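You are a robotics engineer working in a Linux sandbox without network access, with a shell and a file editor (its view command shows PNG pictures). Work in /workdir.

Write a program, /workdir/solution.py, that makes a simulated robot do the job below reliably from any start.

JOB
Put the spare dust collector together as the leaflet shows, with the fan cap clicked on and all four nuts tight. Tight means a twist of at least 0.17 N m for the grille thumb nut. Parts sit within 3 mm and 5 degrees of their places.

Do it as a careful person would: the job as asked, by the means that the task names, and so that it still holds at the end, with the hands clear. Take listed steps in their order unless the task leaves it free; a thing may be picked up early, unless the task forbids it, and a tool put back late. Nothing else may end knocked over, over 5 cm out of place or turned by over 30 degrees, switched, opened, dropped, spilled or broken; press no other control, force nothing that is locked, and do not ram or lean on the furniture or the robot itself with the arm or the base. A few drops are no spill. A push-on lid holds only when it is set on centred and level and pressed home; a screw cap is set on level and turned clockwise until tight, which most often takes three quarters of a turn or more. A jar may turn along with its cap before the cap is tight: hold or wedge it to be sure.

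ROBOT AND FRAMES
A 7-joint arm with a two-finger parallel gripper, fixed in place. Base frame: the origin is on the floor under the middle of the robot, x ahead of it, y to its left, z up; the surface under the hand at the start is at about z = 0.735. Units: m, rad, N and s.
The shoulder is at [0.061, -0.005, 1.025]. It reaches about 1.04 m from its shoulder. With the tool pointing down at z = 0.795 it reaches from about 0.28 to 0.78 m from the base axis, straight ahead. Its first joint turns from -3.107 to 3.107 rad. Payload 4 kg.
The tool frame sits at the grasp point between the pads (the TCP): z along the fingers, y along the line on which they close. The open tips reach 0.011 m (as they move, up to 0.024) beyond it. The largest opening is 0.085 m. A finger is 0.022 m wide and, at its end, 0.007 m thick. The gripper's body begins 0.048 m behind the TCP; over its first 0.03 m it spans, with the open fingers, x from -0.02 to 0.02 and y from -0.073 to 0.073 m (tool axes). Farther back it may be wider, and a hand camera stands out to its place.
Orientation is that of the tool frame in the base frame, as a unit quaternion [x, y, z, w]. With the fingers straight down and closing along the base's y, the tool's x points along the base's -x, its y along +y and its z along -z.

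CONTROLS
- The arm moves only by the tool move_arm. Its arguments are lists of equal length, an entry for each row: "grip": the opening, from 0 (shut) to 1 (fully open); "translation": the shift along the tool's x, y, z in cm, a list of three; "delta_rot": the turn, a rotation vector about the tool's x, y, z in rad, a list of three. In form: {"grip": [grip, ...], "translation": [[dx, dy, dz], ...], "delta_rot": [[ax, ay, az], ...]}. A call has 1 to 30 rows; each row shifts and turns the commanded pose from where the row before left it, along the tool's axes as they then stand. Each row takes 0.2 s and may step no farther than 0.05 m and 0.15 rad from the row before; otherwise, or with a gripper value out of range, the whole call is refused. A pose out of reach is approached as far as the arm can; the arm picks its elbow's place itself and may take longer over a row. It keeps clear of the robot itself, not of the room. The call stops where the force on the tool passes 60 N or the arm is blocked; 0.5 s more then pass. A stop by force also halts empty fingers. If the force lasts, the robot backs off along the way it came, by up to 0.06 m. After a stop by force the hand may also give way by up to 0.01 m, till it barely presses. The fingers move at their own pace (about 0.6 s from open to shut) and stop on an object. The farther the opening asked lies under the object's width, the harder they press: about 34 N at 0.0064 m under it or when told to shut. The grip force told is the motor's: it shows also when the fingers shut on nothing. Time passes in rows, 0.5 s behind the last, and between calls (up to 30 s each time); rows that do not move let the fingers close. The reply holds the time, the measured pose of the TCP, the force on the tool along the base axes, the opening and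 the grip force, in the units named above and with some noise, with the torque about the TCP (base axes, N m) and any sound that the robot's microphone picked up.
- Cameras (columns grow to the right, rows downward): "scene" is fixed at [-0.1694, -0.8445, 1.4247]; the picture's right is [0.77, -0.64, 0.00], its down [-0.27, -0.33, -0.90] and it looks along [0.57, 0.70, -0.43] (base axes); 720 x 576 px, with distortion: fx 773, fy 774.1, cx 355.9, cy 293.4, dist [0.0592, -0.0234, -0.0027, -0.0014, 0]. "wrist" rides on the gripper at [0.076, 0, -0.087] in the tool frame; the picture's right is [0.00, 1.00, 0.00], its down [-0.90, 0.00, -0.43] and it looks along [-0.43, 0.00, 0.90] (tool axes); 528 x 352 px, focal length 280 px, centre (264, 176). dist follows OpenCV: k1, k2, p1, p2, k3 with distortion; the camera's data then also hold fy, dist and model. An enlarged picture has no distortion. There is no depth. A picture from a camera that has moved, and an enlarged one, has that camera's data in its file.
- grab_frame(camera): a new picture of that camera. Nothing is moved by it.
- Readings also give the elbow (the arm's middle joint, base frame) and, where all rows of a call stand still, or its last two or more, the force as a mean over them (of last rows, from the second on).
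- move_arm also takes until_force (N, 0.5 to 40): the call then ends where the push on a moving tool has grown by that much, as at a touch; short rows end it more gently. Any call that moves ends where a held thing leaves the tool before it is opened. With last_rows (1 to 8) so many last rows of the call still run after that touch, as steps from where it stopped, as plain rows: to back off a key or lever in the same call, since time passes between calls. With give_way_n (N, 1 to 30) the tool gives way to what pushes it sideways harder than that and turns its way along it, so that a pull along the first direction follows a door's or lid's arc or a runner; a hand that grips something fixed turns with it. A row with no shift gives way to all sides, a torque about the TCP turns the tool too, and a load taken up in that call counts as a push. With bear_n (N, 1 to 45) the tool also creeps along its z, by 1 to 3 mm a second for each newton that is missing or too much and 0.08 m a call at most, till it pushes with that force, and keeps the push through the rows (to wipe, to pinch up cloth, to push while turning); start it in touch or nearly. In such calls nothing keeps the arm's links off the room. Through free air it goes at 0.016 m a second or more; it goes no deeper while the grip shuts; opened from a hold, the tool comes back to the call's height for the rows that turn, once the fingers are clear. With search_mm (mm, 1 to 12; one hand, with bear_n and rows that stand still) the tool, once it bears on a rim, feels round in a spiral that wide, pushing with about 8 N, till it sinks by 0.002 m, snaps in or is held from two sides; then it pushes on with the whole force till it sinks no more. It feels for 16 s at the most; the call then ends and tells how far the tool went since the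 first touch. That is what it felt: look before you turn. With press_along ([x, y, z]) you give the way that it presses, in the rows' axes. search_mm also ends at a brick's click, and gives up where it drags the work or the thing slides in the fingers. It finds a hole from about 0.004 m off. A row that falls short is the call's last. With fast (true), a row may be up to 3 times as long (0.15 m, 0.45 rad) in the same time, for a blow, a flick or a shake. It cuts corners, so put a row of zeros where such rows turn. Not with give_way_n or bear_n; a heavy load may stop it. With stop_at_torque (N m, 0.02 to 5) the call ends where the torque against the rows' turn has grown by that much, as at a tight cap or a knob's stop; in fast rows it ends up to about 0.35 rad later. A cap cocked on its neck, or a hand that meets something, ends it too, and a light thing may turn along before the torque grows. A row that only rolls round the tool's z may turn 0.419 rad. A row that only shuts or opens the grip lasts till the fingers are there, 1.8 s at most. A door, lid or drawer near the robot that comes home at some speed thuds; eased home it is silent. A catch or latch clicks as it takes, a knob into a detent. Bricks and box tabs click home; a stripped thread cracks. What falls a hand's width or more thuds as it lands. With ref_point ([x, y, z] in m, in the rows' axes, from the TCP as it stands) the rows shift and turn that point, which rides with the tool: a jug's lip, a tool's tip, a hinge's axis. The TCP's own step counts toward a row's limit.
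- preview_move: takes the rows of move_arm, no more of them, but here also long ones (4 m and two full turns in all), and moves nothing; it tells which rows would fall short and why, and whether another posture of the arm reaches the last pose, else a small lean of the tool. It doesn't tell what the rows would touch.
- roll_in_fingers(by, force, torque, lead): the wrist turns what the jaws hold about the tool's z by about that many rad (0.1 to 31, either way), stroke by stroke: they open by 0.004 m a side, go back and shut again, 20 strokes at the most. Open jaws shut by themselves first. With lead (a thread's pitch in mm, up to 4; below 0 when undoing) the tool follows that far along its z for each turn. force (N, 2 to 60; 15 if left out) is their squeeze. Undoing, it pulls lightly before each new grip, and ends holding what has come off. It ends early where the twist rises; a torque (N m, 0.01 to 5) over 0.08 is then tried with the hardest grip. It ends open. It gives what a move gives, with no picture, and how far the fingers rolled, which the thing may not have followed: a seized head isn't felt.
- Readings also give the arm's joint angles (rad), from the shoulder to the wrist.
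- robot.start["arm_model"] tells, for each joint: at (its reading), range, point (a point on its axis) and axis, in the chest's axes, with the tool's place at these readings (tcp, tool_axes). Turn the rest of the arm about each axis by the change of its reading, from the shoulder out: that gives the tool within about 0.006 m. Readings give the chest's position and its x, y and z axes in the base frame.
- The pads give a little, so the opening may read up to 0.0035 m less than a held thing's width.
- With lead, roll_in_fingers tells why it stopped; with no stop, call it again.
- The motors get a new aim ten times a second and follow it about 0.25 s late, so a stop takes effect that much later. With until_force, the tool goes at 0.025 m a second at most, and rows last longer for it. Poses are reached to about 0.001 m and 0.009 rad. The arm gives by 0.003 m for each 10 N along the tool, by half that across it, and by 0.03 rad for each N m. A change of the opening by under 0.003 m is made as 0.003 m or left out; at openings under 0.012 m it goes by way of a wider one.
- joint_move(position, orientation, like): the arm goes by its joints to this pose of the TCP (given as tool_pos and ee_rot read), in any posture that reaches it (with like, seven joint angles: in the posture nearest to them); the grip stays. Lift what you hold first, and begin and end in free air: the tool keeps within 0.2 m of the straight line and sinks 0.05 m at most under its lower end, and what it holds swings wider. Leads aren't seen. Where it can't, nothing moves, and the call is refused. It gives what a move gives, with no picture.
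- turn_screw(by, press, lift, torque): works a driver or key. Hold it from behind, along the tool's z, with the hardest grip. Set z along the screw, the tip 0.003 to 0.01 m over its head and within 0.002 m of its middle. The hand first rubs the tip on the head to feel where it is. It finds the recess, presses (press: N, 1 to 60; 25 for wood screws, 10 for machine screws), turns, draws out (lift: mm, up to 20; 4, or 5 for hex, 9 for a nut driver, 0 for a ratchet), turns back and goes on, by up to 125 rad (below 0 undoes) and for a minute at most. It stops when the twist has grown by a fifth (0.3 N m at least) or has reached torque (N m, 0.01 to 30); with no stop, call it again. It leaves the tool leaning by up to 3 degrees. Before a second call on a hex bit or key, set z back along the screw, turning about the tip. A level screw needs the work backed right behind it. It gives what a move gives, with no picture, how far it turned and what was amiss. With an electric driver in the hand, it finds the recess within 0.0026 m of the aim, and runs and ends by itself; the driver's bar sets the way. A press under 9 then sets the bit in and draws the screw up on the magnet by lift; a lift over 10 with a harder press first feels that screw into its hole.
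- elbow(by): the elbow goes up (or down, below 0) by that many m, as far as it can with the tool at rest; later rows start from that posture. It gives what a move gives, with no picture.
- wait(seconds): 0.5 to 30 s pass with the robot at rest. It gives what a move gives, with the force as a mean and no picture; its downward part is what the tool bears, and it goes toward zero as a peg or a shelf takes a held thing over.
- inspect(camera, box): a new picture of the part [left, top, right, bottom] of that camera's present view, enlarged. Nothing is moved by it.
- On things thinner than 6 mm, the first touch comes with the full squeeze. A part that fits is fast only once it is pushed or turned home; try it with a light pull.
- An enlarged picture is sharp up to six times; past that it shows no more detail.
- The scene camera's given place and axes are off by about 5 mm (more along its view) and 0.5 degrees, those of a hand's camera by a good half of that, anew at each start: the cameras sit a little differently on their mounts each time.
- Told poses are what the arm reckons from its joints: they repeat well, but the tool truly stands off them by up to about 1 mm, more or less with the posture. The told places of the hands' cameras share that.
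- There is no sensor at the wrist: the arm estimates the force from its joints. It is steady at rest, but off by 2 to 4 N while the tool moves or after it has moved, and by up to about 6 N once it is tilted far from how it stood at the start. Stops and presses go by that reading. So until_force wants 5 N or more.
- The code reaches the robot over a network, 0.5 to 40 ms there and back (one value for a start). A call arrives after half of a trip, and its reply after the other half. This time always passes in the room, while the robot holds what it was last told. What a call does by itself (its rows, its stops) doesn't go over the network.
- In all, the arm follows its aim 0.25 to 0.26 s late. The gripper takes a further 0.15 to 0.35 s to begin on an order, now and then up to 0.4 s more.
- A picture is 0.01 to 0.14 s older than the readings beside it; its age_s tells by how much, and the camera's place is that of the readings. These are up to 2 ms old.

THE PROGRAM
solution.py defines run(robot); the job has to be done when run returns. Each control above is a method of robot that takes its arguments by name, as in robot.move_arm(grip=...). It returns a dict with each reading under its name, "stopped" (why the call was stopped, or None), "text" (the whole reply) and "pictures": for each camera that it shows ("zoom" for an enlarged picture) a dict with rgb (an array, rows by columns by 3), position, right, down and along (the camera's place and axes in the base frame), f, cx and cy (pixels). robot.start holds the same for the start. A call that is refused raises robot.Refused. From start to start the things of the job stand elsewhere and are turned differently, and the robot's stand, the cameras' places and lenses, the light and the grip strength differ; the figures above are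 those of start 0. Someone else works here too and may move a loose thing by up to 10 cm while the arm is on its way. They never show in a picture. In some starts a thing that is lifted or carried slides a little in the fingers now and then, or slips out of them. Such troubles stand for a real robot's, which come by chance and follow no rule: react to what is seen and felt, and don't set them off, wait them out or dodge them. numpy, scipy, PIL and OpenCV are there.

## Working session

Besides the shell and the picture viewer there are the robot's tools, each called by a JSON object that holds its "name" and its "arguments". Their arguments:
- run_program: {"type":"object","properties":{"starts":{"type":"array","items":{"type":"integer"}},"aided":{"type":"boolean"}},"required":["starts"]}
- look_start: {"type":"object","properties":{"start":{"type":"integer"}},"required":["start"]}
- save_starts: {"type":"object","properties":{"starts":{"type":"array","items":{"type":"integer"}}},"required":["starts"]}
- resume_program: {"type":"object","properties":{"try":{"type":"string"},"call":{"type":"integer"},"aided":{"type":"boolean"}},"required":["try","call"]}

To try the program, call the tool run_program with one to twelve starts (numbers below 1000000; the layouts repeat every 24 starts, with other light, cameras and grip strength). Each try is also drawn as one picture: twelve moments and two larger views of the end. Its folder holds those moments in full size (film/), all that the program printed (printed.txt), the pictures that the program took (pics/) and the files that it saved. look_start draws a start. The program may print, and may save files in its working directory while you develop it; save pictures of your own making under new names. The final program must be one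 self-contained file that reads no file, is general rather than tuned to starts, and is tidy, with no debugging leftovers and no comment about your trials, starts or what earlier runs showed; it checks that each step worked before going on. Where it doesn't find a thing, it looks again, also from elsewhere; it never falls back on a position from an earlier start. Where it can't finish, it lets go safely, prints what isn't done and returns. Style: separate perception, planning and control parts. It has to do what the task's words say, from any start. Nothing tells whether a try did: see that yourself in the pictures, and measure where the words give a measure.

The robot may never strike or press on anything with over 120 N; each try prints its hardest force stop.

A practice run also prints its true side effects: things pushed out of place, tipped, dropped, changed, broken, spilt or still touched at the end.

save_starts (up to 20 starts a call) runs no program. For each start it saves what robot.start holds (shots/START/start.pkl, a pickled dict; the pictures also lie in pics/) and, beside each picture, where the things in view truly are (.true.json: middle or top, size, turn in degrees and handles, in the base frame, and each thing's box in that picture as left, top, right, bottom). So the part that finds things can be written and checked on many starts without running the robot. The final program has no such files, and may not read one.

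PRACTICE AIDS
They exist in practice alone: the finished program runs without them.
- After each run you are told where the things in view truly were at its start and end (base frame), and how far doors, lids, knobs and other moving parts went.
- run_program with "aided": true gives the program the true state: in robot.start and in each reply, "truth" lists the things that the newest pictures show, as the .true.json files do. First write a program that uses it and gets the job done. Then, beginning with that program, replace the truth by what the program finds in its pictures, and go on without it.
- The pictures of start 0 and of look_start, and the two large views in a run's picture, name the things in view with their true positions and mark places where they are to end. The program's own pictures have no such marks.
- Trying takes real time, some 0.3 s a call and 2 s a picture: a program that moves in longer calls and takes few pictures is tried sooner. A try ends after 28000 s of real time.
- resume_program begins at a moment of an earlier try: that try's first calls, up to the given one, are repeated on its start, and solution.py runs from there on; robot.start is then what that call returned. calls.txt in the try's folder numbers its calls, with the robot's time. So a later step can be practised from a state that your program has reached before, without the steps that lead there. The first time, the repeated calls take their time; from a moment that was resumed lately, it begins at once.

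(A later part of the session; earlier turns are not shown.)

```bash
cd /workdir && cat src/h_plan.py
```

```text
TRAVEL_HEIGHT = TABLE + 130 * MM
HOVER_HEIGHT = TABLE + 65 * MM
BODY_SKIN = np.vstack([block.skin(12 * MM) for block in HAND_BODY])


class Scene:
    """What is known of the parts, the table and the leaflet's stand."""

    def __init__(self):
        self.parts = []
        self.stand = None
        self.ground = Ground()

    def add(self, part):
        """Take note of a loose part, which cannot lie lower than the table."""
        part.pose = part.pose.raised(max(0.0, TABLE - part.pose(part.kind.skin)[:, 2].min()))
        self.parts.append(part)

    def forget_survey(self):
        """Keep only the parts that are fitted or were examined from close by."""
        self.parts = [part for part in self.parts if part.fitted or not isinstance(part, Sighting)]
        self.ground.forget()

    def of_kind(self, kind, fitted):
        return [part for part in self.parts if part.kind is kind and part.fitted == fitted]

    def missing(self, extra=()):
        known = [part.kind for part in (*self.parts, *extra)]
        return [kind for kind in KINDS if known.count(kind) < kind.count]

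    def pick_out(self, seen):
        """The best of the sightings that fill gaps in the scene and leave room for each other."""
        chosen = []
        for one in sorted(seen, key=lambda one: (KINDS.index(one.kind), -one.merit)):
            drawn = self.stand is not None and self.stand.hides(one.middle[None], one.eye, 0.0)[0]
            if (one.kind in self.missing(chosen) and not drawn
                    and not any(one.clashes(part) for part in self.parts + chosen)):
                chosen.append(one)
        return chosen

    def stand_distance(self, points):
        return math.inf if self.stand is None else self.stand.distance(points).min()

    def near(self, point, distance, skip=()):
        return [part for part in self.parts if part not in skip
                and norm((part.middle - point)[:2]) < distance + part.kind.radius]

    def near_hand(self, tool, skip=()):
        back = -0.08 * tool.R[:, 2]
        return self.near(tool.p + back, 0.15 + norm(back[:2]), skip)

    def clearance(self, tool, opening, parts):
        """Room between the hand and the parts; the hand's body counts as 6 mm larger."""
        fingers, local = finger_blocks(opening), tool.inverse()
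        tips = tool(np.vstack([block.skin(6 * MM) for block in fingers[:4]]))
        body = tool(BODY_SKIN)
        room = min(body[:, 2].min() - TABLE - 12 * MM, self.stand_distance(tips) - 3 * MM,
                   self.stand_distance(body) - 6 * MM)
        for part in parts:
            skin = (local @ part.pose)(part.kind.skin)
            room = min(room, *(block.distance(skin).min() for block in fingers),
                       *(block.distance(skin).min() - 6 * MM for block in HAND_BODY))
            if norm((part.middle - tool.p)[:2]) < part.kind.radius + 50 * MM:
                room = min(room, part.kind.distance(part.pose.inverse()(tips)).min())
        return room


class Grip:
    """A place where a kind of part can be pinched as it lies (sizes in mm, directions in degrees).

    `floor` is the lowest height for the fingertips, `across` lists the closing directions
    and `skews` the angles by which the pads may meet the faces when the part is far off.
    With `touch` the open fingertips may come to rest on the part that far before their place.
    """

    def __init__(self, width, floor, across=range(0, 180, 15), at=(0, 0), squeeze=2.3, cost=0.0,
                 skews=(), tilt=UPRIGHT, touch=0.0):
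        self.width, self.floor, self.squeeze = width * MM, floor * MM, squeeze * MM
        self.across, self.skews = np.radians(across), np.radians(skews)
        self.at, self.cost, self.tilt, self.touch = np.array(at) * MM, cost, tilt, touch * MM


# The first grip of each kind leaves the fingers room at the part's seat.
GRIPS = {
    MOTOR: [Grip(39.9, 9.5, (0, 90)), Grip(8, 29, squeeze=8, cost=0.6),
            Grip(39.9, 11, (0,), (0, 11), skews=(8, 15), tilt=ON_EDGE),
            Grip(39.9, 13, (0,), (0, 8), skews=(8, 15), tilt=ON_SHAFT),
            Grip(19.4, 28, (90,), (0, 11.5), 4, 0.6, (8, 15), ON_EDGE),
            *[Grip(8, 12, (0,), (0, y), 8, 0.8, tilt=ON_EDGE) for y in (-12, -17, -22)]],
    FAN: [Grip(25.8, 9.5), Grip(25.8, 13.2, tilt=FLIPPED, touch=1.5)],
    CAP: [Grip(18.9, 2.2, range(0, 180, 10)), Grip(18.9, 2.2, tilt=FLIPPED),
          Grip(18.9, 4, (0,), tilt=ON_EDGE)],
    SLEEVE: [Grip(15.9, 36), Grip(15.9, 2.5, (0,), (0, -14), tilt=ON_EDGE),
             *[Grip(49.8, 2.5, (90,), (x, 0), cost=0.6, tilt=ON_EDGE) for x in (-8, -4, 0, 4, 8)]],
    FRAME: [Grip(4.1, 11, (0,), squeeze=8),
            *[Grip(4.1, 11, (0,), (0, y), 8, 0.5, (4, 8)) for y in (-20, 20)],
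            *[Grip(3.1, 7, (0,), (x, y), 8, 1.2, (4, 8)) for x in (-78.4, 78.4) for y in (-35, 0, 35)],
            *[Grip(3.1, 7, (90,), (x, y), 8, 1.2, (4, 8)) for x in (-35, 0, 35) for y in (-78.4, 78.4)]],
    FILTER: [Grip(39.9, 6.5, (0,)), Grip(39.9, 2.5, (0,), cost=0.1, skews=(5, 10, 15)),
             Grip(16.7, 24, (0,), skews=(8, 15), tilt=ON_SIDE), Grip(39.9, 76, (0,), tilt=ON_EDGE),
             *[Grip(39.9, 4, (0,), (0, y), skews=(8, 15), tilt=FLIPPED) for y in (-28, 0, 28)]],
    GRILLE: [Grip(13.7, 4.5, squeeze=8)],
    NUT: [Grip(24.2, 3.5, range(15, 180, 30), squeeze=2.7), Grip(24.6, 6, (0,), squeeze=3, tilt=ON_EDGE)],
    REST: [Grip(30, 5, (90,)), Grip(30, 2.5, (90,), squeeze=4, cost=0.1, skews=(5, 10, 15, 20)),
           Grip(24, 12, (90,), skews=(10, 20), tilt=ON_EDGE), Grip(30, 62, (90,), tilt=ON_SIDE),
           *[Grip(30, 5, (90,), (x, 0), skews=(10, 20), tilt=FLIPPED) for x in (-22, 0, 22)]],
    HOUSING: [Grip(3.5, 42, (0,), (x, 0), 8) for x in (-78.2, 78.2)]
    + [Grip(3.5, 42, (90,), (0, y), 8) for y in (-78.2, 78.2)]}
PITCHES = np.radians([0, 2, 4, 6, 9, 12, 15, 18, 21, 25, 29, 33, 37, 41, 45, 50, 55, 60])


def footprints(tool, opening):
    """Points all over the two fingertips."""
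    return tool(np.array([(x * MM, side * (opening / 2 + y * MM), tip_reach(opening))
                          for side in (-1, 1) for x in range(-12, 13, 2) for y in range(0, 10, 2)]))


class Grasp:
    """A tool pose in a part's frame that pinches it at a grip.

    `square` is that pose once the pads have squared the part up, and `pinch` a point between them.
    With `aside` the part lies that far off the middle of the pads' width.
    """

    def __init__(self, kind, grip, direction, pitch, skew=0.0, aside=0.0):
        self.grip, self.pitch, self.skew = grip, pitch, skew
        self.opening = grip.width + 13 * MM + 30 * MM * math.tan(abs(skew))
        upright = yawed(direction - math.pi / 2) @ TOOL_DOWN
        rotation = upright @ turn([0, pitch, 0])
        tip = tip_reach(grip.width)
        back = -math.copysign(PAD_HALF_WIDTH, pitch)
        offset = aside + back * max(0, 1 - abs(pitch) / math.radians(45))
        corner = np.r_[grip.at, grip.floor] + upright[:, 0] * offset
        tool = square = Pose(corner - rotation @ (back, 0, tip), rotation)
        if skew:
            tool = square.turned(skew * rotation[:, 0], square((0, 0, tip - 8 * MM)))
            tool = tool.raised(grip.floor - min(footprints(tool, width)[:, 2].min()
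                                                for width in (grip.width, self.opening)))
        local = kind.lying(grip.tilt).inverse()
        self.tool, self.square = local @ tool, local @ square
        self.pinch = local(np.r_[grip.at, grip.floor + 4 * MM])
        self.cost = grip.cost + (1.5 if pitch > 0 else 3.0) * abs(pitch) + 8 * abs(skew) + 40 * abs(aside)


def hovering(tool, opening):
    """The tool pose raised until its fingertips clear the loose parts."""
    lowest = tool(np.array([(x, 0, tip_reach(opening)) for x in (-PAD_HALF_WIDTH, PAD_HALF_WIDTH)]))
    return tool.raised(max(HOVER_HEIGHT - lowest[:, 2].min(), 25 * MM))


class Transfer:
    """A grasp of a part and the place to which it is to bring it."""

    def __init__(self, grasp, place, cost):
        self.grasp, self.place, self.cost = grasp, place, cost


def grasps(kind, rough):
    """All grasps of an upright part; rough ones use any grip and lean far."""
    pitches = PITCHES if rough else PITCHES[PITCHES < math.radians(26)]
    return [Grasp(kind, grip, direction, pitch, skew, aside)
            for grip in GRIPS[kind][:None if rough else 1] if grip.tilt == UPRIGHT
            for direction in np.r_[grip.across, grip.across + math.pi]
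            for pitch in np.r_[pitches, -pitches[1:]]
            for skew in ([0.0, *grip.skews, *-grip.skews] if rough else [0.0])
            for aside in ([0.0, -5.5 * MM, 5.5 * MM] if kind in (CAP, NUT) and pitch == 0 else [0.0])]


def level_moves(kind, rough=False):
    """Ways to move an upright part: a cost, a grasp and the part's pose over its new place."""
    return [(grasp.cost, grasp, Pose()) for grasp in grasps(kind, rough)]


def let_go_at(kind, grasp, lean):
    """The pose of a held part over the table when the tool leans so far to bring it toward upright."""
    along = grasp.square.R[:, 2]
    axis = unit(np.cross(along, -UP) + 1e-6 * grasp.square.R[:, 1])
    pose = Pose(R=turn_between(turn(lean * axis) @ along, -UP))
    tips = footprints(pose @ grasp.square, grasp.grip.width + 8 * MM)
    lowest = min(pose(kind.skin)[:, 2].min(), tips[:, 2].min() - 2 * MM)
    return pose.shifted(-np.r_[pose(kind.middle)[:2], lowest])


def dropping_cost(kind, pose):
    """How doubtful it is that a part let go in a pose drops upright, or else stays on its side."""
    tipping = math.atan2((kind.skin[:, :2] @ -unit(pose.R[2, :2])).max(), kind.height / 2)
    fall = pose(kind.skin)[:, 2].min()
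    if pose.tilt < tipping + 0.02:
        return 3 * max(0.0, pose.tilt - 0.6 * tipping) + 0.5 * pose.tilt + 80 * fall
    return 3 + 3 * abs(pose.tilt - math.pi / 2) + 160 * fall


def righting_moves(part):
    """Ways to take a fallen part and let it go so that it drops upright, or else lies handier."""
    kind, moves = part.kind, []
    grips = [grip for grip in GRIPS[kind] if (part.pose @ kind.lying(grip.tilt).inverse()).tilt < 1.35]
    for grip, pitch in itertools.product(grips, np.radians([0, 15, 30, 40, 48, 55, 62, -15, -28, -38])):
        for direction, skew in itertools.product(np.r_[grip.across, grip.across + math.pi],
                                                 [0.0, *grip.skews, *-grip.skews]):
            grasp = Grasp(kind, grip, direction, pitch, skew)
            off = math.acos(np.clip(-grasp.square.R[2, 2], -1, 1))
            on_side = float(np.clip(off - math.pi / 2, 0.0, 1.36))
            for lean in {min(off, limit) for limit in (0, 0.6, 0.72, 0.85, 1, 1.12, 1.25, 1.36, on_side)}:
                pose = let_go_at(kind, grasp, lean)
                if not (lean and kind is SLEEVE and pose.tilt > 0.1):
                    cost = dropping_cost(kind, pose) + 0.5 * (pitch ** 2 + lean ** 2) + 8 * abs(skew)
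                    moves.append((grip.cost + cost, grasp, pose))
    return moves


def taking_cost(scene, part, grasp):
    """How near the hand comes to other things, and to rims, as it takes a part."""
    tool = part.pose @ grasp.tool
    others = scene.near_hand(tool, [part])
    room = scene.clearance(tool, grasp.opening, others)
    if room < 2 * MM or scene.clearance(tool, grasp.opening, [part]) < 0.5 * MM - grasp.grip.touch:
        return math.inf
    room = min(room, scene.clearance(tool.raised(30 * MM), grasp.opening, others))
    if footprints(tool, grasp.grip.width)[:, 2].min() < TABLE + MM:
        return math.inf
    tips = footprints(tool, grasp.opening)
    weight = 2.0 if tips[:, 2].min() < TABLE + 12 * MM else 0.1
    hazard = scene.ground.hazard(np.vstack([tips, footprints(tool, grasp.grip.width + 2 * MM)]), weight)
    return math.inf if room < 2 * MM else max(0.0, 1 - room / (12 * MM)) + hazard


def leaving_cost(reach, tool, place):
    """The arm's strain at a place; a part that stays fallen is best laid where the hand can lean along it."""
    across = yawed(reach.bearing(tool.p))[:, 1]
    return reach.strain(tool) + 0.4 * abs(tool.R[:, 1] @ across) * (place.tilt > 1.0)


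def plan_transfer(scene, reach, part, moves, places, rise):
    """The best move that brings a part to one of the places, coming down by `rise` at the end."""
    best, taking = Transfer(None, None, math.inf), {}
    for cost, grasp, attitude in sorted(moves, key=lambda move: move[0]):
        if cost + 0.05 >= best.cost:
            break
        tool = part.pose @ grasp.tool
        if (taking.get(grasp) == math.inf or not reach.allows(tool)
                or not reach.allows(hovering(tool, grasp.opening))):
            continue
        ends = [(place @ attitude @ grasp.square, place @ attitude) for place in places]
        ends = [(leaving_cost(reach, end, place), end, place) for end, place in ends
                if reach.allows(end) and reach.allows(end.raised(rise))]
        if ends and grasp not in taking:
            taking[grasp] = reach.strain(tool) + taking_cost(scene, part, grasp)
        for leaving, end, place in sorted(ends, key=lambda end: end[0])[:8]:
            total = cost + taking[grasp] + leaving
            if total >= best.cost:
                break
            if scene.clearance(end, grasp.grip.width + 6 * MM, scene.near_hand(end, [part])) > 0.8 * MM:
                best = Transfer(grasp, place, total)
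    return None if best.grasp is None else best


def free_spots(scene, reach, part):
    """A few smooth, empty places on the table, within easy reach, for a part."""
    margin, handy = (25 * MM, 0.54) if part.fallen else (8 * MM, 0.48)
    size = part.kind.radius + margin
    disc = np.array([(x, y, 0) for x in np.arange(-size, size, 3 * MM) for y in np.arange(-size, size, 3 * MM)
                     if math.hypot(x, y) < size])
    spots, chosen = [], []
    for bearing, radius in itertools.product(np.arange(-1.2, 1.25, 0.05), np.arange(0.32, 0.63, 0.02)):
        spot = reach.point(bearing, radius, TABLE)
        room = min(norm((other.middle - spot)[:2]) - other.kind.radius - size
                   for other in scene.parts if other is not part)
        if room > 15 * MM and scene.ground.spans(spot):
            rough = scene.ground.roughness(spot + disc)
            if rough < 0.02:
                spots.append((30 * rough + 0.3 * norm(spot - part.middle) + 2 * abs(radius - handy)
                              - 3 * min(room, 0.1), spot))
    for _, spot in sorted(spots, key=lambda spot: spot[0]):
        if len(chosen) < 3 and all(norm(spot - other) > 50 * MM for other in chosen):
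            chosen.append(spot)
    return chosen


def screwing_pose(reach, stud, spin, rise=0.0):
    """The upright tool pose that holds a nut down on the grille at a stud."""
    return reach.upright(np.r_[stud[:2], TABLE + 91 * MM + tip_reach(24 * MM) + rise], spin)


def studs_in_reach(reach, housing):
    return all(reach.allows(screwing_pose(reach, housing((x * MM, y * MM, 0)), 0.0, 20 * MM))
               for x, y in STUDS)


def nearer_places(scene, reach, housing):
    """Places to which the housing can be slid so that all its nuts can be turned, best first."""
    outline = np.pad(Block.outline(np.full(2, 84 * MM), 16 * MM, 4 * MM)[0], ((0, 0), (0, 1)))
    others = scene.near(housing.middle, 0.2, [housing])
    inward, places = reach.bearing(housing.middle) + math.pi, []
    for angle, twist in itertools.product(np.arange(-0.8, 0.9, 0.2), (0.0, -0.12, 0.12, -0.24, 0.24)):
        for way in np.arange(5, 130, 3) * MM:
            place = housing.pose.shifted(way * yawed(inward + angle)[:, 0]).turned(twist * UP)
            if studs_in_reach(reach, place.shifted(-3 * MM * yawed(inward)[:, 0])):
                swept = np.vstack([housing.pose.toward(place, share)(outline) for share in (0.3, 0.65, 1)])
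                blocked = sum((other.kind.distance(other.pose.inverse()(swept + 10 * MM * UP)) < 0).any()
                              for other in others)
                cost = way + 0.03 * abs(twist) + blocked + 0.2 * scene.ground.roughness(swept)
                places.append((cost, place))
                break
    return [place for _, place in sorted(places, key=lambda place: place[0])]


def viewpoint(scene, reach, point, distance, spins, look):
    """A tool pose whose camera sees a point along `look`, leaning as far as it has to."""
    ray = CAMERA.R @ unit([0.0, -0.23, 1.0])
    options = itertools.product(np.arange(-0.48, 1.3, 0.06), range(len(spins)))
    for lean, rank in sorted(options, key=lambda option: abs(option[0]) + 0.1 * option[1]):
        upright = reach.upright(point, spins[rank]).R
        rotation = turn_between(upright @ ray, turn(reach.outward_lean(point, lean)) @ look) @ upright
        tool = Pose(point - rotation @ (distance * ray + CAMERA.p), rotation)
        if reach.allows(tool) and scene.clearance(tool, OPENING, scene.near(tool.p, 0.1)) > 15 * MM:
            return tool
    return None


def survey_points(scene, reach, radii, span, spacing):
    """Points on arcs round the base, to and fro on both sides of the housing."""
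    middle = reach.bearing(scene.parts[0].middle) if scene.parts else 0.0
    return [reach.point(middle + side * (-1) ** k, radius, TABLE) for k, radius in enumerate(radii)
            for side in np.linspace(-span, span, 1 + round(2 * span * radius / spacing))]


def route(scene, reach, start, end, height, load=None):
    """Poses that rise to the height, swing round the base clear of the stand and come down again.

    A part that is carried as the `load` is kept level, and is lifted over tall things.
    """
    level = load is not None

    def chart(tool):
        lean, spin = reach.lean_and_spin(tool)
        bearing = reach.bearing(tool.p)
        lean = yawed(-bearing - level * spin) @ lean
        return np.array([bearing, reach.radius(tool.p), tool.p[2], spin, lean[0], lean[1]])

    def pose(stage):
        bearing, radius, z, spin, *lean = stage
        point = reach.point(bearing, radius, z)
        lean = yawed(bearing + level * spin) @ np.r_[lean, 0.0]
        return reach.drawn_in(Pose(point, reach.orientation(point, lean, spin)))

    def between(a, b):
        change = b - a
        way = norm([change[0] * max(a[1], b[1]), change[1], change[2]])
        swing = abs(change[0] + change[3]) + norm(change[4:]) + abs(change[0]) * norm(a[4:])
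        count = math.ceil(max(way / ((25 if level else 40) * MM), swing / 0.14) - 1e-6)
        return [a + change * (k + 1) / count for k in range(count)]

    def lack(points):
        """How much too low the points pass over tall things."""
        over = [points[np.hypot(*(points - part.middle)[:, :2].T) < part.kind.radius + 25 * MM, 2]
                for part in scene.parts if part is not load
                and part.pose(part.kind.skin)[:, 2].max() > HOVER_HEIGHT - 7 * MM]
        return TRAVEL_HEIGHT - np.concatenate([[TRAVEL_HEIGHT], *over]).min()

    outline = np.vstack([BODY_SKIN[::3], footprints(Pose(), OPENING)[::6]])
    if level:
        outline = np.vstack([outline, (start.inverse() @ load.pose)(load.kind.skin[::3])])
    first, last = (chart(tool.raised(max(0.0, height - tool.p[2]))) for tool in (start, end))
    room = min(15 * MM, *(scene.stand_distance(pose(corner)(outline)) - MM for corner in (first, last)))
    for radius in (math.inf, 0.7, 0.6, 0.5):
        inner = [np.r_[corner[0], min(corner[1], radius), corner[2:]] for corner in (first, last)]
        swing = np.array([first, *between(first, inner[0]), *between(*inner), *between(inner[1], last)])
        if all(scene.stand_distance(pose(stage)(outline)) > room for stage in swing):
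            break
    if level:
        index = np.arange(len(swing))
        lacks = np.array([lack(pose(stage)(outline)) for stage in swing])
        swing[:, 2] += (lacks - 25 * MM * np.maximum(np.abs(index[:, None] - index) - 1, 0)).max(1)
    stages = [*between(chart(start), swing[0]), *swing[1:], *between(swing[-1], chart(end))]
    return [pose(stage) for stage in stages[:-1]] + [end]
```

```bash
cd /workdir && cat src/m_hand.py src/p_job.py
```

```text
STROKE_SPIN = 2.6
SIDEWAYS_STIFFNESS = 3.0 / MM


class Hand:
    """Takes parts, carries them, sets them down and turns nuts."""

    def __init__(self, arm, scene, observer):
        self.arm, self.reach, self.scene, self.observer = arm, arm.reach, scene, observer
        self.held = self.grasp = self.anchor = self.origin = None

    def sync(self, tool):
        """Move the held part along with the tool."""
        if self.held is not None:
            self.held.carry(tool @ self.anchor.inverse())
            self.anchor = tool

    def holds(self):
        """Whether something keeps the fingers from closing as far as they were told to."""
        return self.held is not None and self.arm.squeeze > 5 and self.arm.width > self.arm.opening + 0.6 * MM

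    def tool_for(self, place):
        """The tool pose that puts the held part at a place."""
        return place @ self.held.pose.inverse() @ self.anchor

    def approach(self, part, grasp):
        """Come over a part and measure it from as nearly above as keeps it in view."""
        tool = hovering(part.pose @ grasp.tool, grasp.opening)
        ahead = np.interp(grasp.pitch, (-0.6, 0.0, 0.6, 1.0), (0.0, 0.7, 0.7, 0.0))
        above = self.reach.drawn_in(tool.shifted(ahead * (part.middle - tool(CAMERA.p)) * (1, 1, 0)))
        others = self.scene.near(above.p, 0.15)
        if min(self.scene.clearance(above.toward(tool, share), grasp.opening, others)
               for share in (0.0, 0.3, 0.6)) < 10 * MM:
            above = self.reach.drawn_in(above.raised(TRAVEL_HEIGHT + 25 * MM - above.p[2]))
        self.arm.travel(above)
        part.covariance = resting(part.kind, 3)
        found, view = self.observer.sight(part, part.covariance)
        if found.support < 0.6:
            raise Setback(f"the {part.kind.name} is not where it was")
        part.fuse(found, view)

    def take(self, part, grasp):
        self.arm.opening = grasp.opening
        height = TRAVEL_HEIGHT + 30 * MM
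        if not part.fallen:
            self.approach(part, grasp)
            height = self.arm.aim.p[2]
        tool = part.pose @ grasp.tool
        over = hovering(tool, grasp.opening)
        self.arm.travel(over, max(over.p[2], height))
        if not self.arm.follow([tool], 5 * MM, until_force=7):
            self.scene.ground.mark(footprints(tool, grasp.opening))
            raise Setback(f"the fingers met something beside the {part.kind.name}")
        found, view = self.observer.sight(part, part.covariance + resting(part.kind, 2, 1))
        if found.support < 0.45:
            raise Setback(f"the {part.kind.name} is not between the fingers")
        part.fuse(found, view)
        self.held, self.grasp, self.anchor, self.origin = part, grasp, view.tool, tool
        miss = (part.pose @ grasp.tool).p - view.tool.p
        if norm(miss) > 1.2 * MM:
            self.origin = tool.shifted(miss)
            self.arm.follow([self.origin], 2 * MM, until_force=7)
            self.anchor = self.arm.pose
        self.arm.set_opening(grasp.grip.width - grasp.grip.squeeze)
        self.arm.snapped = False
        self.centre_held()
        if not self.holds() or self.arm.width > grasp.grip.width + 3 * MM + 10 * MM * abs(grasp.skew):
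            self.let_go()
            self.scene.ground.mark(footprints(tool, grasp.opening))
            raise Setback(f"the fingers do not close on the {part.kind.name}")

    def centre_held(self):
        """The pads have pushed the part to their middle and squared it up."""
        part, tool = self.held, self.anchor
        pinch = part.pose(self.grasp.pinch)
        across = part.pose.R @ self.grasp.square.R[:, 1]
        part.pose = part.pose.turned(turn_of(turn_between(across, tool.R[:, 1])), pinch)
        part.pose = part.pose.shifted(tool.R[:, 1] * ((tool.p - pinch) @ tool.R[:, 1]))
        loose = 1 + 20 * abs(self.grasp.skew)
        part.covariance = part.covariance + loose ** 2 * spread((0.25, 0.4, 0.25), (0.4, 0.6, 0.6), tool.R)

    def lift(self):
        self.arm.follow([self.arm.aim.raised(20 * MM)], 8 * MM)
        self.check_held()

    def check_held(self):
        """Look at the part in the fingers and take note of how it sits there."""
        part = self.held
        self.sync(self.arm.pose)
        view = self.arm.picture(part.pose(part.kind.skin), 8 * MM)
        self.sync(view.tool)
        for scale in (1, 2.5):
            slide = scale ** 2 * spread((2.5, 0.7, 3.5), (1.5, 5, 2), view.tool.R)
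            found = self.observer.match(part, view, part.covariance + slide)
            if found.support > 0.6:
                break
        if found.support < 0.45 or not self.holds():
            raise Setback(f"the {part.kind.name} has left the fingers")
        if part.surprise(found, view) > 3.5:
            part.covariance = part.covariance + slide
        part.fuse(found, view)

    def carry(self, place):
        """Bring the held part to a place, low over the other things so that a fall would be short."""
        kind = self.held.kind
        hanging = self.anchor.p[2] - self.held.pose(kind.skin)[:, 2].min()
        height = HOVER_HEIGHT + 8 * MM + 0.15 * kind.radius + hanging
        try:
            self.arm.travel(self.tool_for(place), height, self.held)
        finally:
            self.sync(self.arm.pose)

    def move(self, place):
        """Bring the held part straight to a place nearby."""
        arrived = self.arm.follow([self.reach.drawn_in(self.tool_for(place))], 15 * MM, 0.08)
        self.sync(self.arm.pose)
        if not arrived:
            raise Setback(f"the {self.held.kind.name} was stopped on its way")

    def lower(self, place, marks, force=7):
        """Go down to a place, slowly past the marked heights. Returns the height that is left."""
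        target = self.tool_for(place)
        height, poses = self.arm.aim.p[2] - target.p[2], []
        while height > -1.5 * MM:
            slow = any(-4 * MM < height - mark < 7 * MM for mark in marks)
            height = max(height - (1.5 if slow else 5) * MM, -1.5 * MM)
            poses.append(target.raised(height))
        self.arm.follow(poses, until_force=force)
        self.sync(self.arm.pose)
        return self.arm.pose.p[2] - target.p[2]

    def feel_for(self, place):
        """Feel round for the seat on whose rim the held part stands. Returns the height that is left."""
        self.arm.rest(3, bear_n=8, search_mm=3, press_along=(-self.arm.aim.R[2]).tolist())
        self.sync(self.arm.pose)
        return self.held.pose.p[2] - place.p[2]

    def let_go(self, back=0.0):
        """Open the fingers and leave, first backward by so much if the part is to topple."""
        self.arm.set_opening(max(self.grasp.grip.width, self.arm.width) + 6 * MM)
        self.held = None
        if back:
            self.arm.follow([self.reach.drawn_in(self.arm.aim @ Pose((0, 0, -back)))], 10 * MM)
        self.rise(60 * MM)

    def rise(self, height):
        self.arm.follow([self.reach.drawn_in(self.arm.aim.raised(share * height))
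                         for share in (0.15, 0.35, 0.65, 1.0)])

    def put_back(self):
        """Set what the fingers may still hold down where it was taken."""
        if self.holds():
            self.carry((self.origin @ self.anchor.inverse() @ self.held.pose).raised(30 * MM))
            self.arm.follow([self.origin], 2 * MM, until_force=7)
            self.sync(self.arm.pose)
            self.let_go()
        self.held = None

    def press(self, point):
        """Push on a point with the shut fingertips, harder and harder until something snaps."""
        spin = self.reach.lean_and_spin(self.arm.aim)[1]
        tool = self.reach.upright(point + tip_reach(0) * UP, np.clip(spin, -2.3, 2.3))
        self.arm.travel(tool.raised(60 * MM), tool.p[2] + 60 * MM)
        self.arm.set_opening(0)
        self.arm.follow([tool.raised(10 * MM)])
        self.arm.rest(3)
        unloaded = self.arm.force
        self.arm.follow([tool.raised(-5 * MM)], MM, until_force=7)
        self.arm.rest(3)
        for _ in range(14):
            push = self.arm.force - unloaded
            if self.arm.snapped or self.arm.stopped or push[2] > 49:
                break
            step = np.r_[push[:2] / SIDEWAYS_STIFFNESS, -(5 if push[2] < 35 else 2.5) * MM]
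            self.arm.rows([self.arm.aim.shifted(step * share) for share in (0.5, 1, 1, 1)], free=False)
        self.arm.follow([tool.raised(15 * MM)], 10 * MM)
        self.rise(60 * MM)

    def roll(self, angle, swing=0.41):
        """Turn the tool about its own axis, clockwise from above for an angle over 0."""
        count = math.ceil(abs(angle) / swing)
        if not self.arm.rows([self.arm.aim @ Pose(R=yawed(angle * (k + 1) / count)) for k in range(count)]):
            raise Setback("the hand was stopped in its turn")

    def straddle(self, stud):
        """Come down with open fingers round the nut on a stud."""
        self.arm.opening = 36 * MM
        self.arm.travel(self.reach.drawn_in(screwing_pose(self.reach, stud, STROKE_SPIN, 25 * MM)))

    def run_down(self, stud, strokes):
        """Turn a nut with a light grip, which slips once the nut is down."""
        if not self.arm.follow([screwing_pose(self.reach, stud, STROKE_SPIN, MM)], 4 * MM, until_force=7):
            raise Setback("the fingers met something beside the nut")
        for _ in range(strokes):
            self.arm.set_opening(21.5 * MM)
            self.arm.follow([screwing_pose(self.reach, stud, STROKE_SPIN)])
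            self.roll(2 * STROKE_SPIN)
            self.arm.set_opening(32 * MM)
            self.arm.follow([screwing_pose(self.reach, stud, -STROKE_SPIN, MM)])
            self.roll(-2 * STROKE_SPIN)

    def tighten(self, stud, torque):
        """Give a nut a last twist with the hardest grip. Returns whether that met the torque."""
        self.arm.follow([screwing_pose(self.reach, stud, STROKE_SPIN)])
        self.arm.set_opening(0)
        self.roll(0.4, 0.1)
        self.arm.set_opening(32 * MM)
        self.arm.order("roll_in_fingers", by=0.6, torque=torque, lead=1.0)
        self.arm.opening = 36 * MM
        return "rose to the torque" in self.arm.text


# =============================================================================
# The job
# =============================================================================

TRIES = 8
TIGHT = 0.17  # N m


class Failure(Exception):
    """The job cannot be taken any further."""


class Seat:
    """Where the leaflet puts a part: at a point of its base part (sizes in mm).

    Counted from there, the part is brought to the height `rise`, first meets the assembly at
    `entry` and is let go at `short`.
    """

    def __init__(self, kind, base, at, rise, entry, short=0.0):
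        self.kind, self.base, self.at = kind, base, Pose(np.array(at) * MM)
        self.rise, self.entry, self.short = rise * MM, entry * MM, short * MM
        self.part, self.tried, self.done = None, False, False


def leaflet():
    return [Seat(MOTOR, HOUSING, (0, 0, 11.5), 30, 6),
            Seat(FAN, MOTOR, (0, 0, 20), 40, 23),
            Seat(CAP, MOTOR, (0, 0, 37), 25, 6, 2),
            *[Seat(SLEEVE, HOUSING, (x, y, 11.5), 100, 87.5, 15.5) for x, y in STUDS],
            Seat(FRAME, HOUSING, (0, 0, 61.5), 50, 37.5),
            *[Seat(FILTER, FRAME, (x, 0, 5), 45, 5) for x in (-36, 36)],
            Seat(GRILLE, FRAME, (0, 0, 23), 27, 14.5),
            *[Seat(NUT, GRILLE, (x, y, 3), 24, 11.5, 6.3) for x, y in STUDS],
            Seat(REST, GRILLE, (0, 62, 3), 25, 10.7)]


class Job:
    """Takes the leaflet's steps in their order and tries a step anew after a setback."""

    def __init__(self, robot):
        self.scene = Scene()
        self.arm = Arm(robot, self.scene)
        self.reach, self.start = self.arm.reach, self.arm.pose.p
        self.observer = Observer(self.arm, self.scene)
        self.hand = Hand(self.arm, self.scene, self.observer)
        self.seats = leaflet()
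        self.part, self.astray = None, False

    def do(self):
        self.arm.unwind()
        self.attempt(self.find_housing)
        self.attempt(self.find_parts)
        self.attempt(self.bring_housing_near)
        for seat in self.seats:
            self.attempt(self.install, seat)

    def attempt(self, step, *arguments):
        for count in range(1, TRIES + 1):
            try:
                if count > 1:
                    self.recover()
                step(*arguments)
                self.part, self.astray = None, False
                return
            except Setback as setback:
                if count == TRIES:
                    raise Failure(str(setback)) from setback

    def recover(self):
        """After a setback, free the hand and look anew for what may have moved.

        Where a part could not even be taken, the table is not as it was seen and is surveyed again.
        """
        part, untaken = self.part, self.hand.held is None and not self.astray
        self.hand.put_back()
        self.hand.rise(max(0.0, TRAVEL_HEIGHT + 30 * MM - self.arm.pose.p[2]))
        self.arm.set_opening(50 * MM)
        if self.astray:
            self.astray = not self.observer.seek_assembly()
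        if part in self.scene.parts and not part.fitted:
            self.find_again(part)
        self.part = None
        if untaken and self.scene.ground.known:
            self.find_parts()

    def find_again(self, part):
        """Forget how a loose part lies and look for it anew; it may have dropped into a seat."""
        self.scene.parts.remove(part)
        self.arm.set_opening(50 * MM)
        guesses = [self.seated(seat, part.pose) for seat in self.seats
                   if seat.kind is part.kind and not seat.part and self.scene.of_kind(seat.base, True)]
        guesses = [pose for pose in guesses if norm((pose.p - part.middle)[:2]) < 30 * MM]
        if not self.observer.trace(part.kind, part.middle, guesses):
            self.observer.survey([part.kind], part.middle)

    def fitted(self, kind):
        return self.scene.of_kind(kind, True)[0]

    def place_of(self, seat):
        return self.fitted(seat.base).pose @ seat.at

    def find_housing(self):
        self.scene.parts = []
        if not self.observer.survey([HOUSING], self.reach.point(0.15, 0.57, TABLE)):
            raise Failure("the housing was not found")
        housing = self.scene.parts[0]
        self.observer.study(housing)
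        housing.fitted = True
        self.observer.find_stand(housing)

    def find_parts(self):
        self.scene.forget_survey()
        self.observer.survey(KINDS)
        self.scene.ground.find_rims()
        if not self.scene.ground.known:
            self.scene.ground.known = [self.start, *(part.middle for part in self.scene.parts)]

    def bring_housing_near(self):
        """Slide the housing toward the base if a nut could not be turned where it stands."""
        housing = self.fitted(HOUSING)
        if studs_in_reach(self.reach, housing.pose):
            return
        self.part, self.astray = housing, True
        places = nearer_places(self.scene, self.reach, housing)[:3]
        moves = level_moves(HOUSING, rough=True)
        transfers = (plan_transfer(self.scene, self.reach, housing, moves, [place], 0.0) for place in places)
        transfer = next(filter(None, transfers), None)
        if transfer is None:
            raise Failure("the housing cannot be brought within reach")
        self.hand.take(housing, transfer.grasp)
        self.arm.follow([self.hand.tool_for(transfer.place)], 4 * MM, 0.03, until_force=20)
        self.hand.sync(self.arm.pose)
        housing.pose = Pose.flat(*housing.pose.p[:2], TABLE, housing.pose.yaw)
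        self.hand.let_go()
        if not self.observer.seek_assembly() or not studs_in_reach(self.reach, housing.pose):
            raise Setback("the housing does not stand within reach")

    def choose(self, seat):
        """The loose part to take for a seat and how, after righting it or bringing it nearer if need be."""
        kind, moves = seat.kind, level_moves(seat.kind)
        for _ in range(8):
            if not self.scene.of_kind(kind, False) and not self.observer.survey([kind], self.start):
                raise Setback(f"no {kind.name} was found")
            parts = self.scene.of_kind(kind, False)
            fallen = [part for part in parts if part.fallen]
            if fallen and self.fetch(fallen):
                continue
            places, rise = kind.alike(self.place_of(seat).raised(seat.short), 12), seat.rise - seat.short
            plans = [(part, plan_transfer(self.scene, self.reach, part, moves, places, rise))
                     for part in parts if not part.fallen]
            plans = [plan for plan in plans if plan[1] is not None]
            if plans:
                return min(plans, key=lambda plan: plan[1].cost)
            if not self.fetch(parts):
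                break
        self.part = next(iter(self.scene.of_kind(kind, False)), None)
        raise Setback(f"the {kind.name} cannot be taken")

    def fetch(self, parts):
        """Set one of the parts on a free spot, as upright as can be. Returns whether one was in reach."""
        for part in parts:
            if not free_spots(self.scene, self.reach, part):
                self.observer.map_ground(survey_points(self.scene, self.reach, (0.42, 0.6), 1.0, 0.22))
            places = [Pose.flat(*spot, k * math.pi / 6)
                      for spot in free_spots(self.scene, self.reach, part) for k in range(12)]
            moves = righting_moves(part) if part.fallen else level_moves(part.kind, rough=True)
            transfer = plan_transfer(self.scene, self.reach, part, moves, places, 60 * MM)
            if transfer is not None:
                break
        else:
            return False
        self.part, fallen = part, part.fallen
        self.hand.take(part, transfer.grasp)
        self.hand.lift()
        self.hand.carry(transfer.place.raised(30 * MM))
        self.hand.check_held()
        self.hand.move(transfer.place.raised(15 * MM))
        self.hand.lower(transfer.place, [0.0, 4 * MM])
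        self.hand.let_go(2 * part.kind.radius if part.fallen else 0.0)
        if fallen:
            self.find_again(part)
        else:
            part.pose = Pose.flat(*part.pose.p[:2], TABLE + 2 * MM, part.pose.yaw)
        self.part = None
        return True

    def measure_seat(self, seat):
        """Measure the assembly from over a seat, looking past a wide part on both sides."""
        base, part = self.fitted(seat.base), self.hand.held
        if part is None or not part.kind.wide:
            return self.observer.follow_assembly(base)
        seen, middle = False, part.pose
        for side in (-1, 1):
            self.hand.move(middle.shifted(side * 55 * MM * self.arm.aim.R[:, 1] * (1, 1, 0)))
            seen |= self.observer.follow_assembly(base, not seen)
        return seen

    def install(self, seat):
        """One step of the leaflet, taken up where an earlier try left off."""
        there = [part for part in self.scene.of_kind(seat.kind, False) if self.lies_in(seat, part.pose)]
        self.check_fitted(seat, seat.part or (there[0] if there else self.fit(seat)))
        if seat.kind is CAP:
            self.click(seat)
        elif seat.kind is NUT:
            self.screw(seat)
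        seat.done = True

    def fit(self, seat):
        """Take a loose part and set it into its seat. Returns the part."""
        part, transfer = self.choose(seat)
        self.part, doubted = part, seat.tried
        turned = self.place_of(seat).raised(seat.short).inverse() @ transfer.place

        def place(height):
            return self.place_of(seat).raised(height) @ turned

        self.hand.take(part, transfer.grasp)
        self.hand.lift()
        clear = max(seat.rise, TABLE + 111 * MM - place(0).p[2])
        self.hand.carry(place(clear))
        self.hand.check_held()
        self.astray = seat.tried = True
        if not self.measure_seat(seat) and not doubted:
            raise Setback(f"the seat of the {seat.kind.name} does not show")
        self.hand.move(place(clear))
        if clear > seat.rise + 5 * MM:
            self.hand.move(place(seat.rise))
            self.measure_seat(seat)
        self.insert(seat, place)
        self.hand.let_go()
        return part

    def insert(self, seat, place):
        """Lower the held part into its seat; where it catches, feel for the way in or look again."""
        for _ in range(3):
            self.hand.move(place(seat.entry + 7 * MM))
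            left = self.hand.lower(place(seat.short), [seat.entry - seat.short, 0.0])
            if left > 1.7 * MM and self.hand.holds():
                left = self.hand.lower(place(seat.short), [left])
            if left > 1.7 * MM and self.hand.holds():
                left = self.hand.feel_for(place(seat.short))
            if left < 2.5 * MM and self.hand.holds():
                return
            self.hand.move(self.hand.held.pose.raised(seat.rise - seat.short - left))
            self.hand.check_held()
            self.measure_seat(seat)
            self.hand.move(place(seat.rise))
        raise Setback(f"the {seat.kind.name} does not go into its seat")

    def seated(self, seat, pose):
        """The pose of a part in the seat, as it is before any pressing or screwing, nearest to this one."""
        place = self.place_of(seat).raised(seat.short if seat.kind in (CAP, NUT) else 0.0)
        if seat.kind in (FAN, CAP, SLEEVE, NUT):
            return place @ Pose(R=yawed(pose.yaw - place.yaw))
        return seat.kind.nearest_like(place, pose.yaw)

    def lies_in(self, seat, pose):
        change = change_between(seat.kind, self.seated(seat, pose), pose)
        lowest = -4 * MM - (seat.short if seat.kind is NUT else 0.0)
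        return norm(change[:2]) < 2.5 * MM and lowest < change[2] < 2.5 * MM and norm(change[3:]) < 0.05

    def check_fitted(self, seat, part):
        """Look whether the part that was let go lies in its seat."""
        self.part, self.astray = part, True
        part.fitted, seat.part = False, None
        for again in (False, True):
            if again and self.observer.look_at(part.middle, 0.18 + part.kind.radius):
                self.measure_seat(seat)
            part.pose = self.seated(seat, part.pose)
            part.covariance = spread((0.7, 0.7, 2.5), (0.7, 0.7, 2))
            found, view = self.observer.sight(part, part.covariance)
            if found.support > 0.5 and self.lies_in(seat, found.pose):
                part.covariance = spread(0.5, 0.4)
                part.fuse(found, view)
                # Later seats count from the part's axes, so these have to be the housing's.
                part.pose = part.kind.nearest_like(part.pose, self.place_of(seat).yaw)
                part.fitted, seat.part = True, part
                return
        raise Setback(f"the {seat.kind.name} does not lie in its seat")

    def click(self, seat):
        """Press the cap home, unless it has clicked as it was set on."""
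        if not self.arm.snapped:
            self.hand.press(seat.part.pose((0, 0, CAP.height)))
        if not self.arm.snapped:
            raise Setback("the fan cap did not click")
        seat.part.pose = self.place_of(seat)

    def screw(self, seat):
        """Run a nut down its stud and tighten it, with as much twist to spare as the grip can bear."""
        nut = seat.part
        for strokes, spare in ((8, 0.07), (2, 0.05), (3, 0.04), (7, 0.03)):
            self.hand.straddle(self.place_of(seat).p)
            if not self.measure_seat(seat):
                raise Setback("the grille does not show")
            self.hand.run_down(self.place_of(seat).p, strokes)
            self.measure_seat(seat)
            nut.pose = self.place_of(seat).raised(2 * MM)
            found, _ = self.observer.sight(nut, spread((0.4, 0.4, 3), (0.4, 0.4, 10)))
            down = found.support > 0.5 and found.pose.p[2] - self.place_of(seat).p[2] < 1.5 * MM
            tight = down and self.hand.tighten(self.place_of(seat).p, TIGHT + spare)
            self.hand.rise(25 * MM)
            if tight:
                nut.pose = self.place_of(seat)
                return
        raise Setback("a nut does not get tight")

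    def withdraw(self):
        """Put down whatever is held and take the hand clear of the work."""
        try:
            self.hand.put_back()
            self.arm.set_opening(max(self.arm.opening, 36 * MM))
            bearing = np.clip(self.reach.bearing(self.arm.pose.p), -0.3, 0.5)
            self.arm.travel(self.reach.upright(self.reach.point(bearing, 0.45, TABLE + 0.25), 0.0))
        except Setback as setback:
            print(f"The hand could not be cleared: {setback}.")


def run(robot):
    job = Job(robot)
    try:
        job.do()
    except Exception as failure:  # whatever ends the job, the hand still has to let go safely
        print(f"Stopped: {failure}.")
    job.withdraw()
    left = [seat.kind.name for seat in job.seats if not seat.done]
    print(f"Not done: {', '.join(left)}." if left else "The dust collector is assembled.")
```

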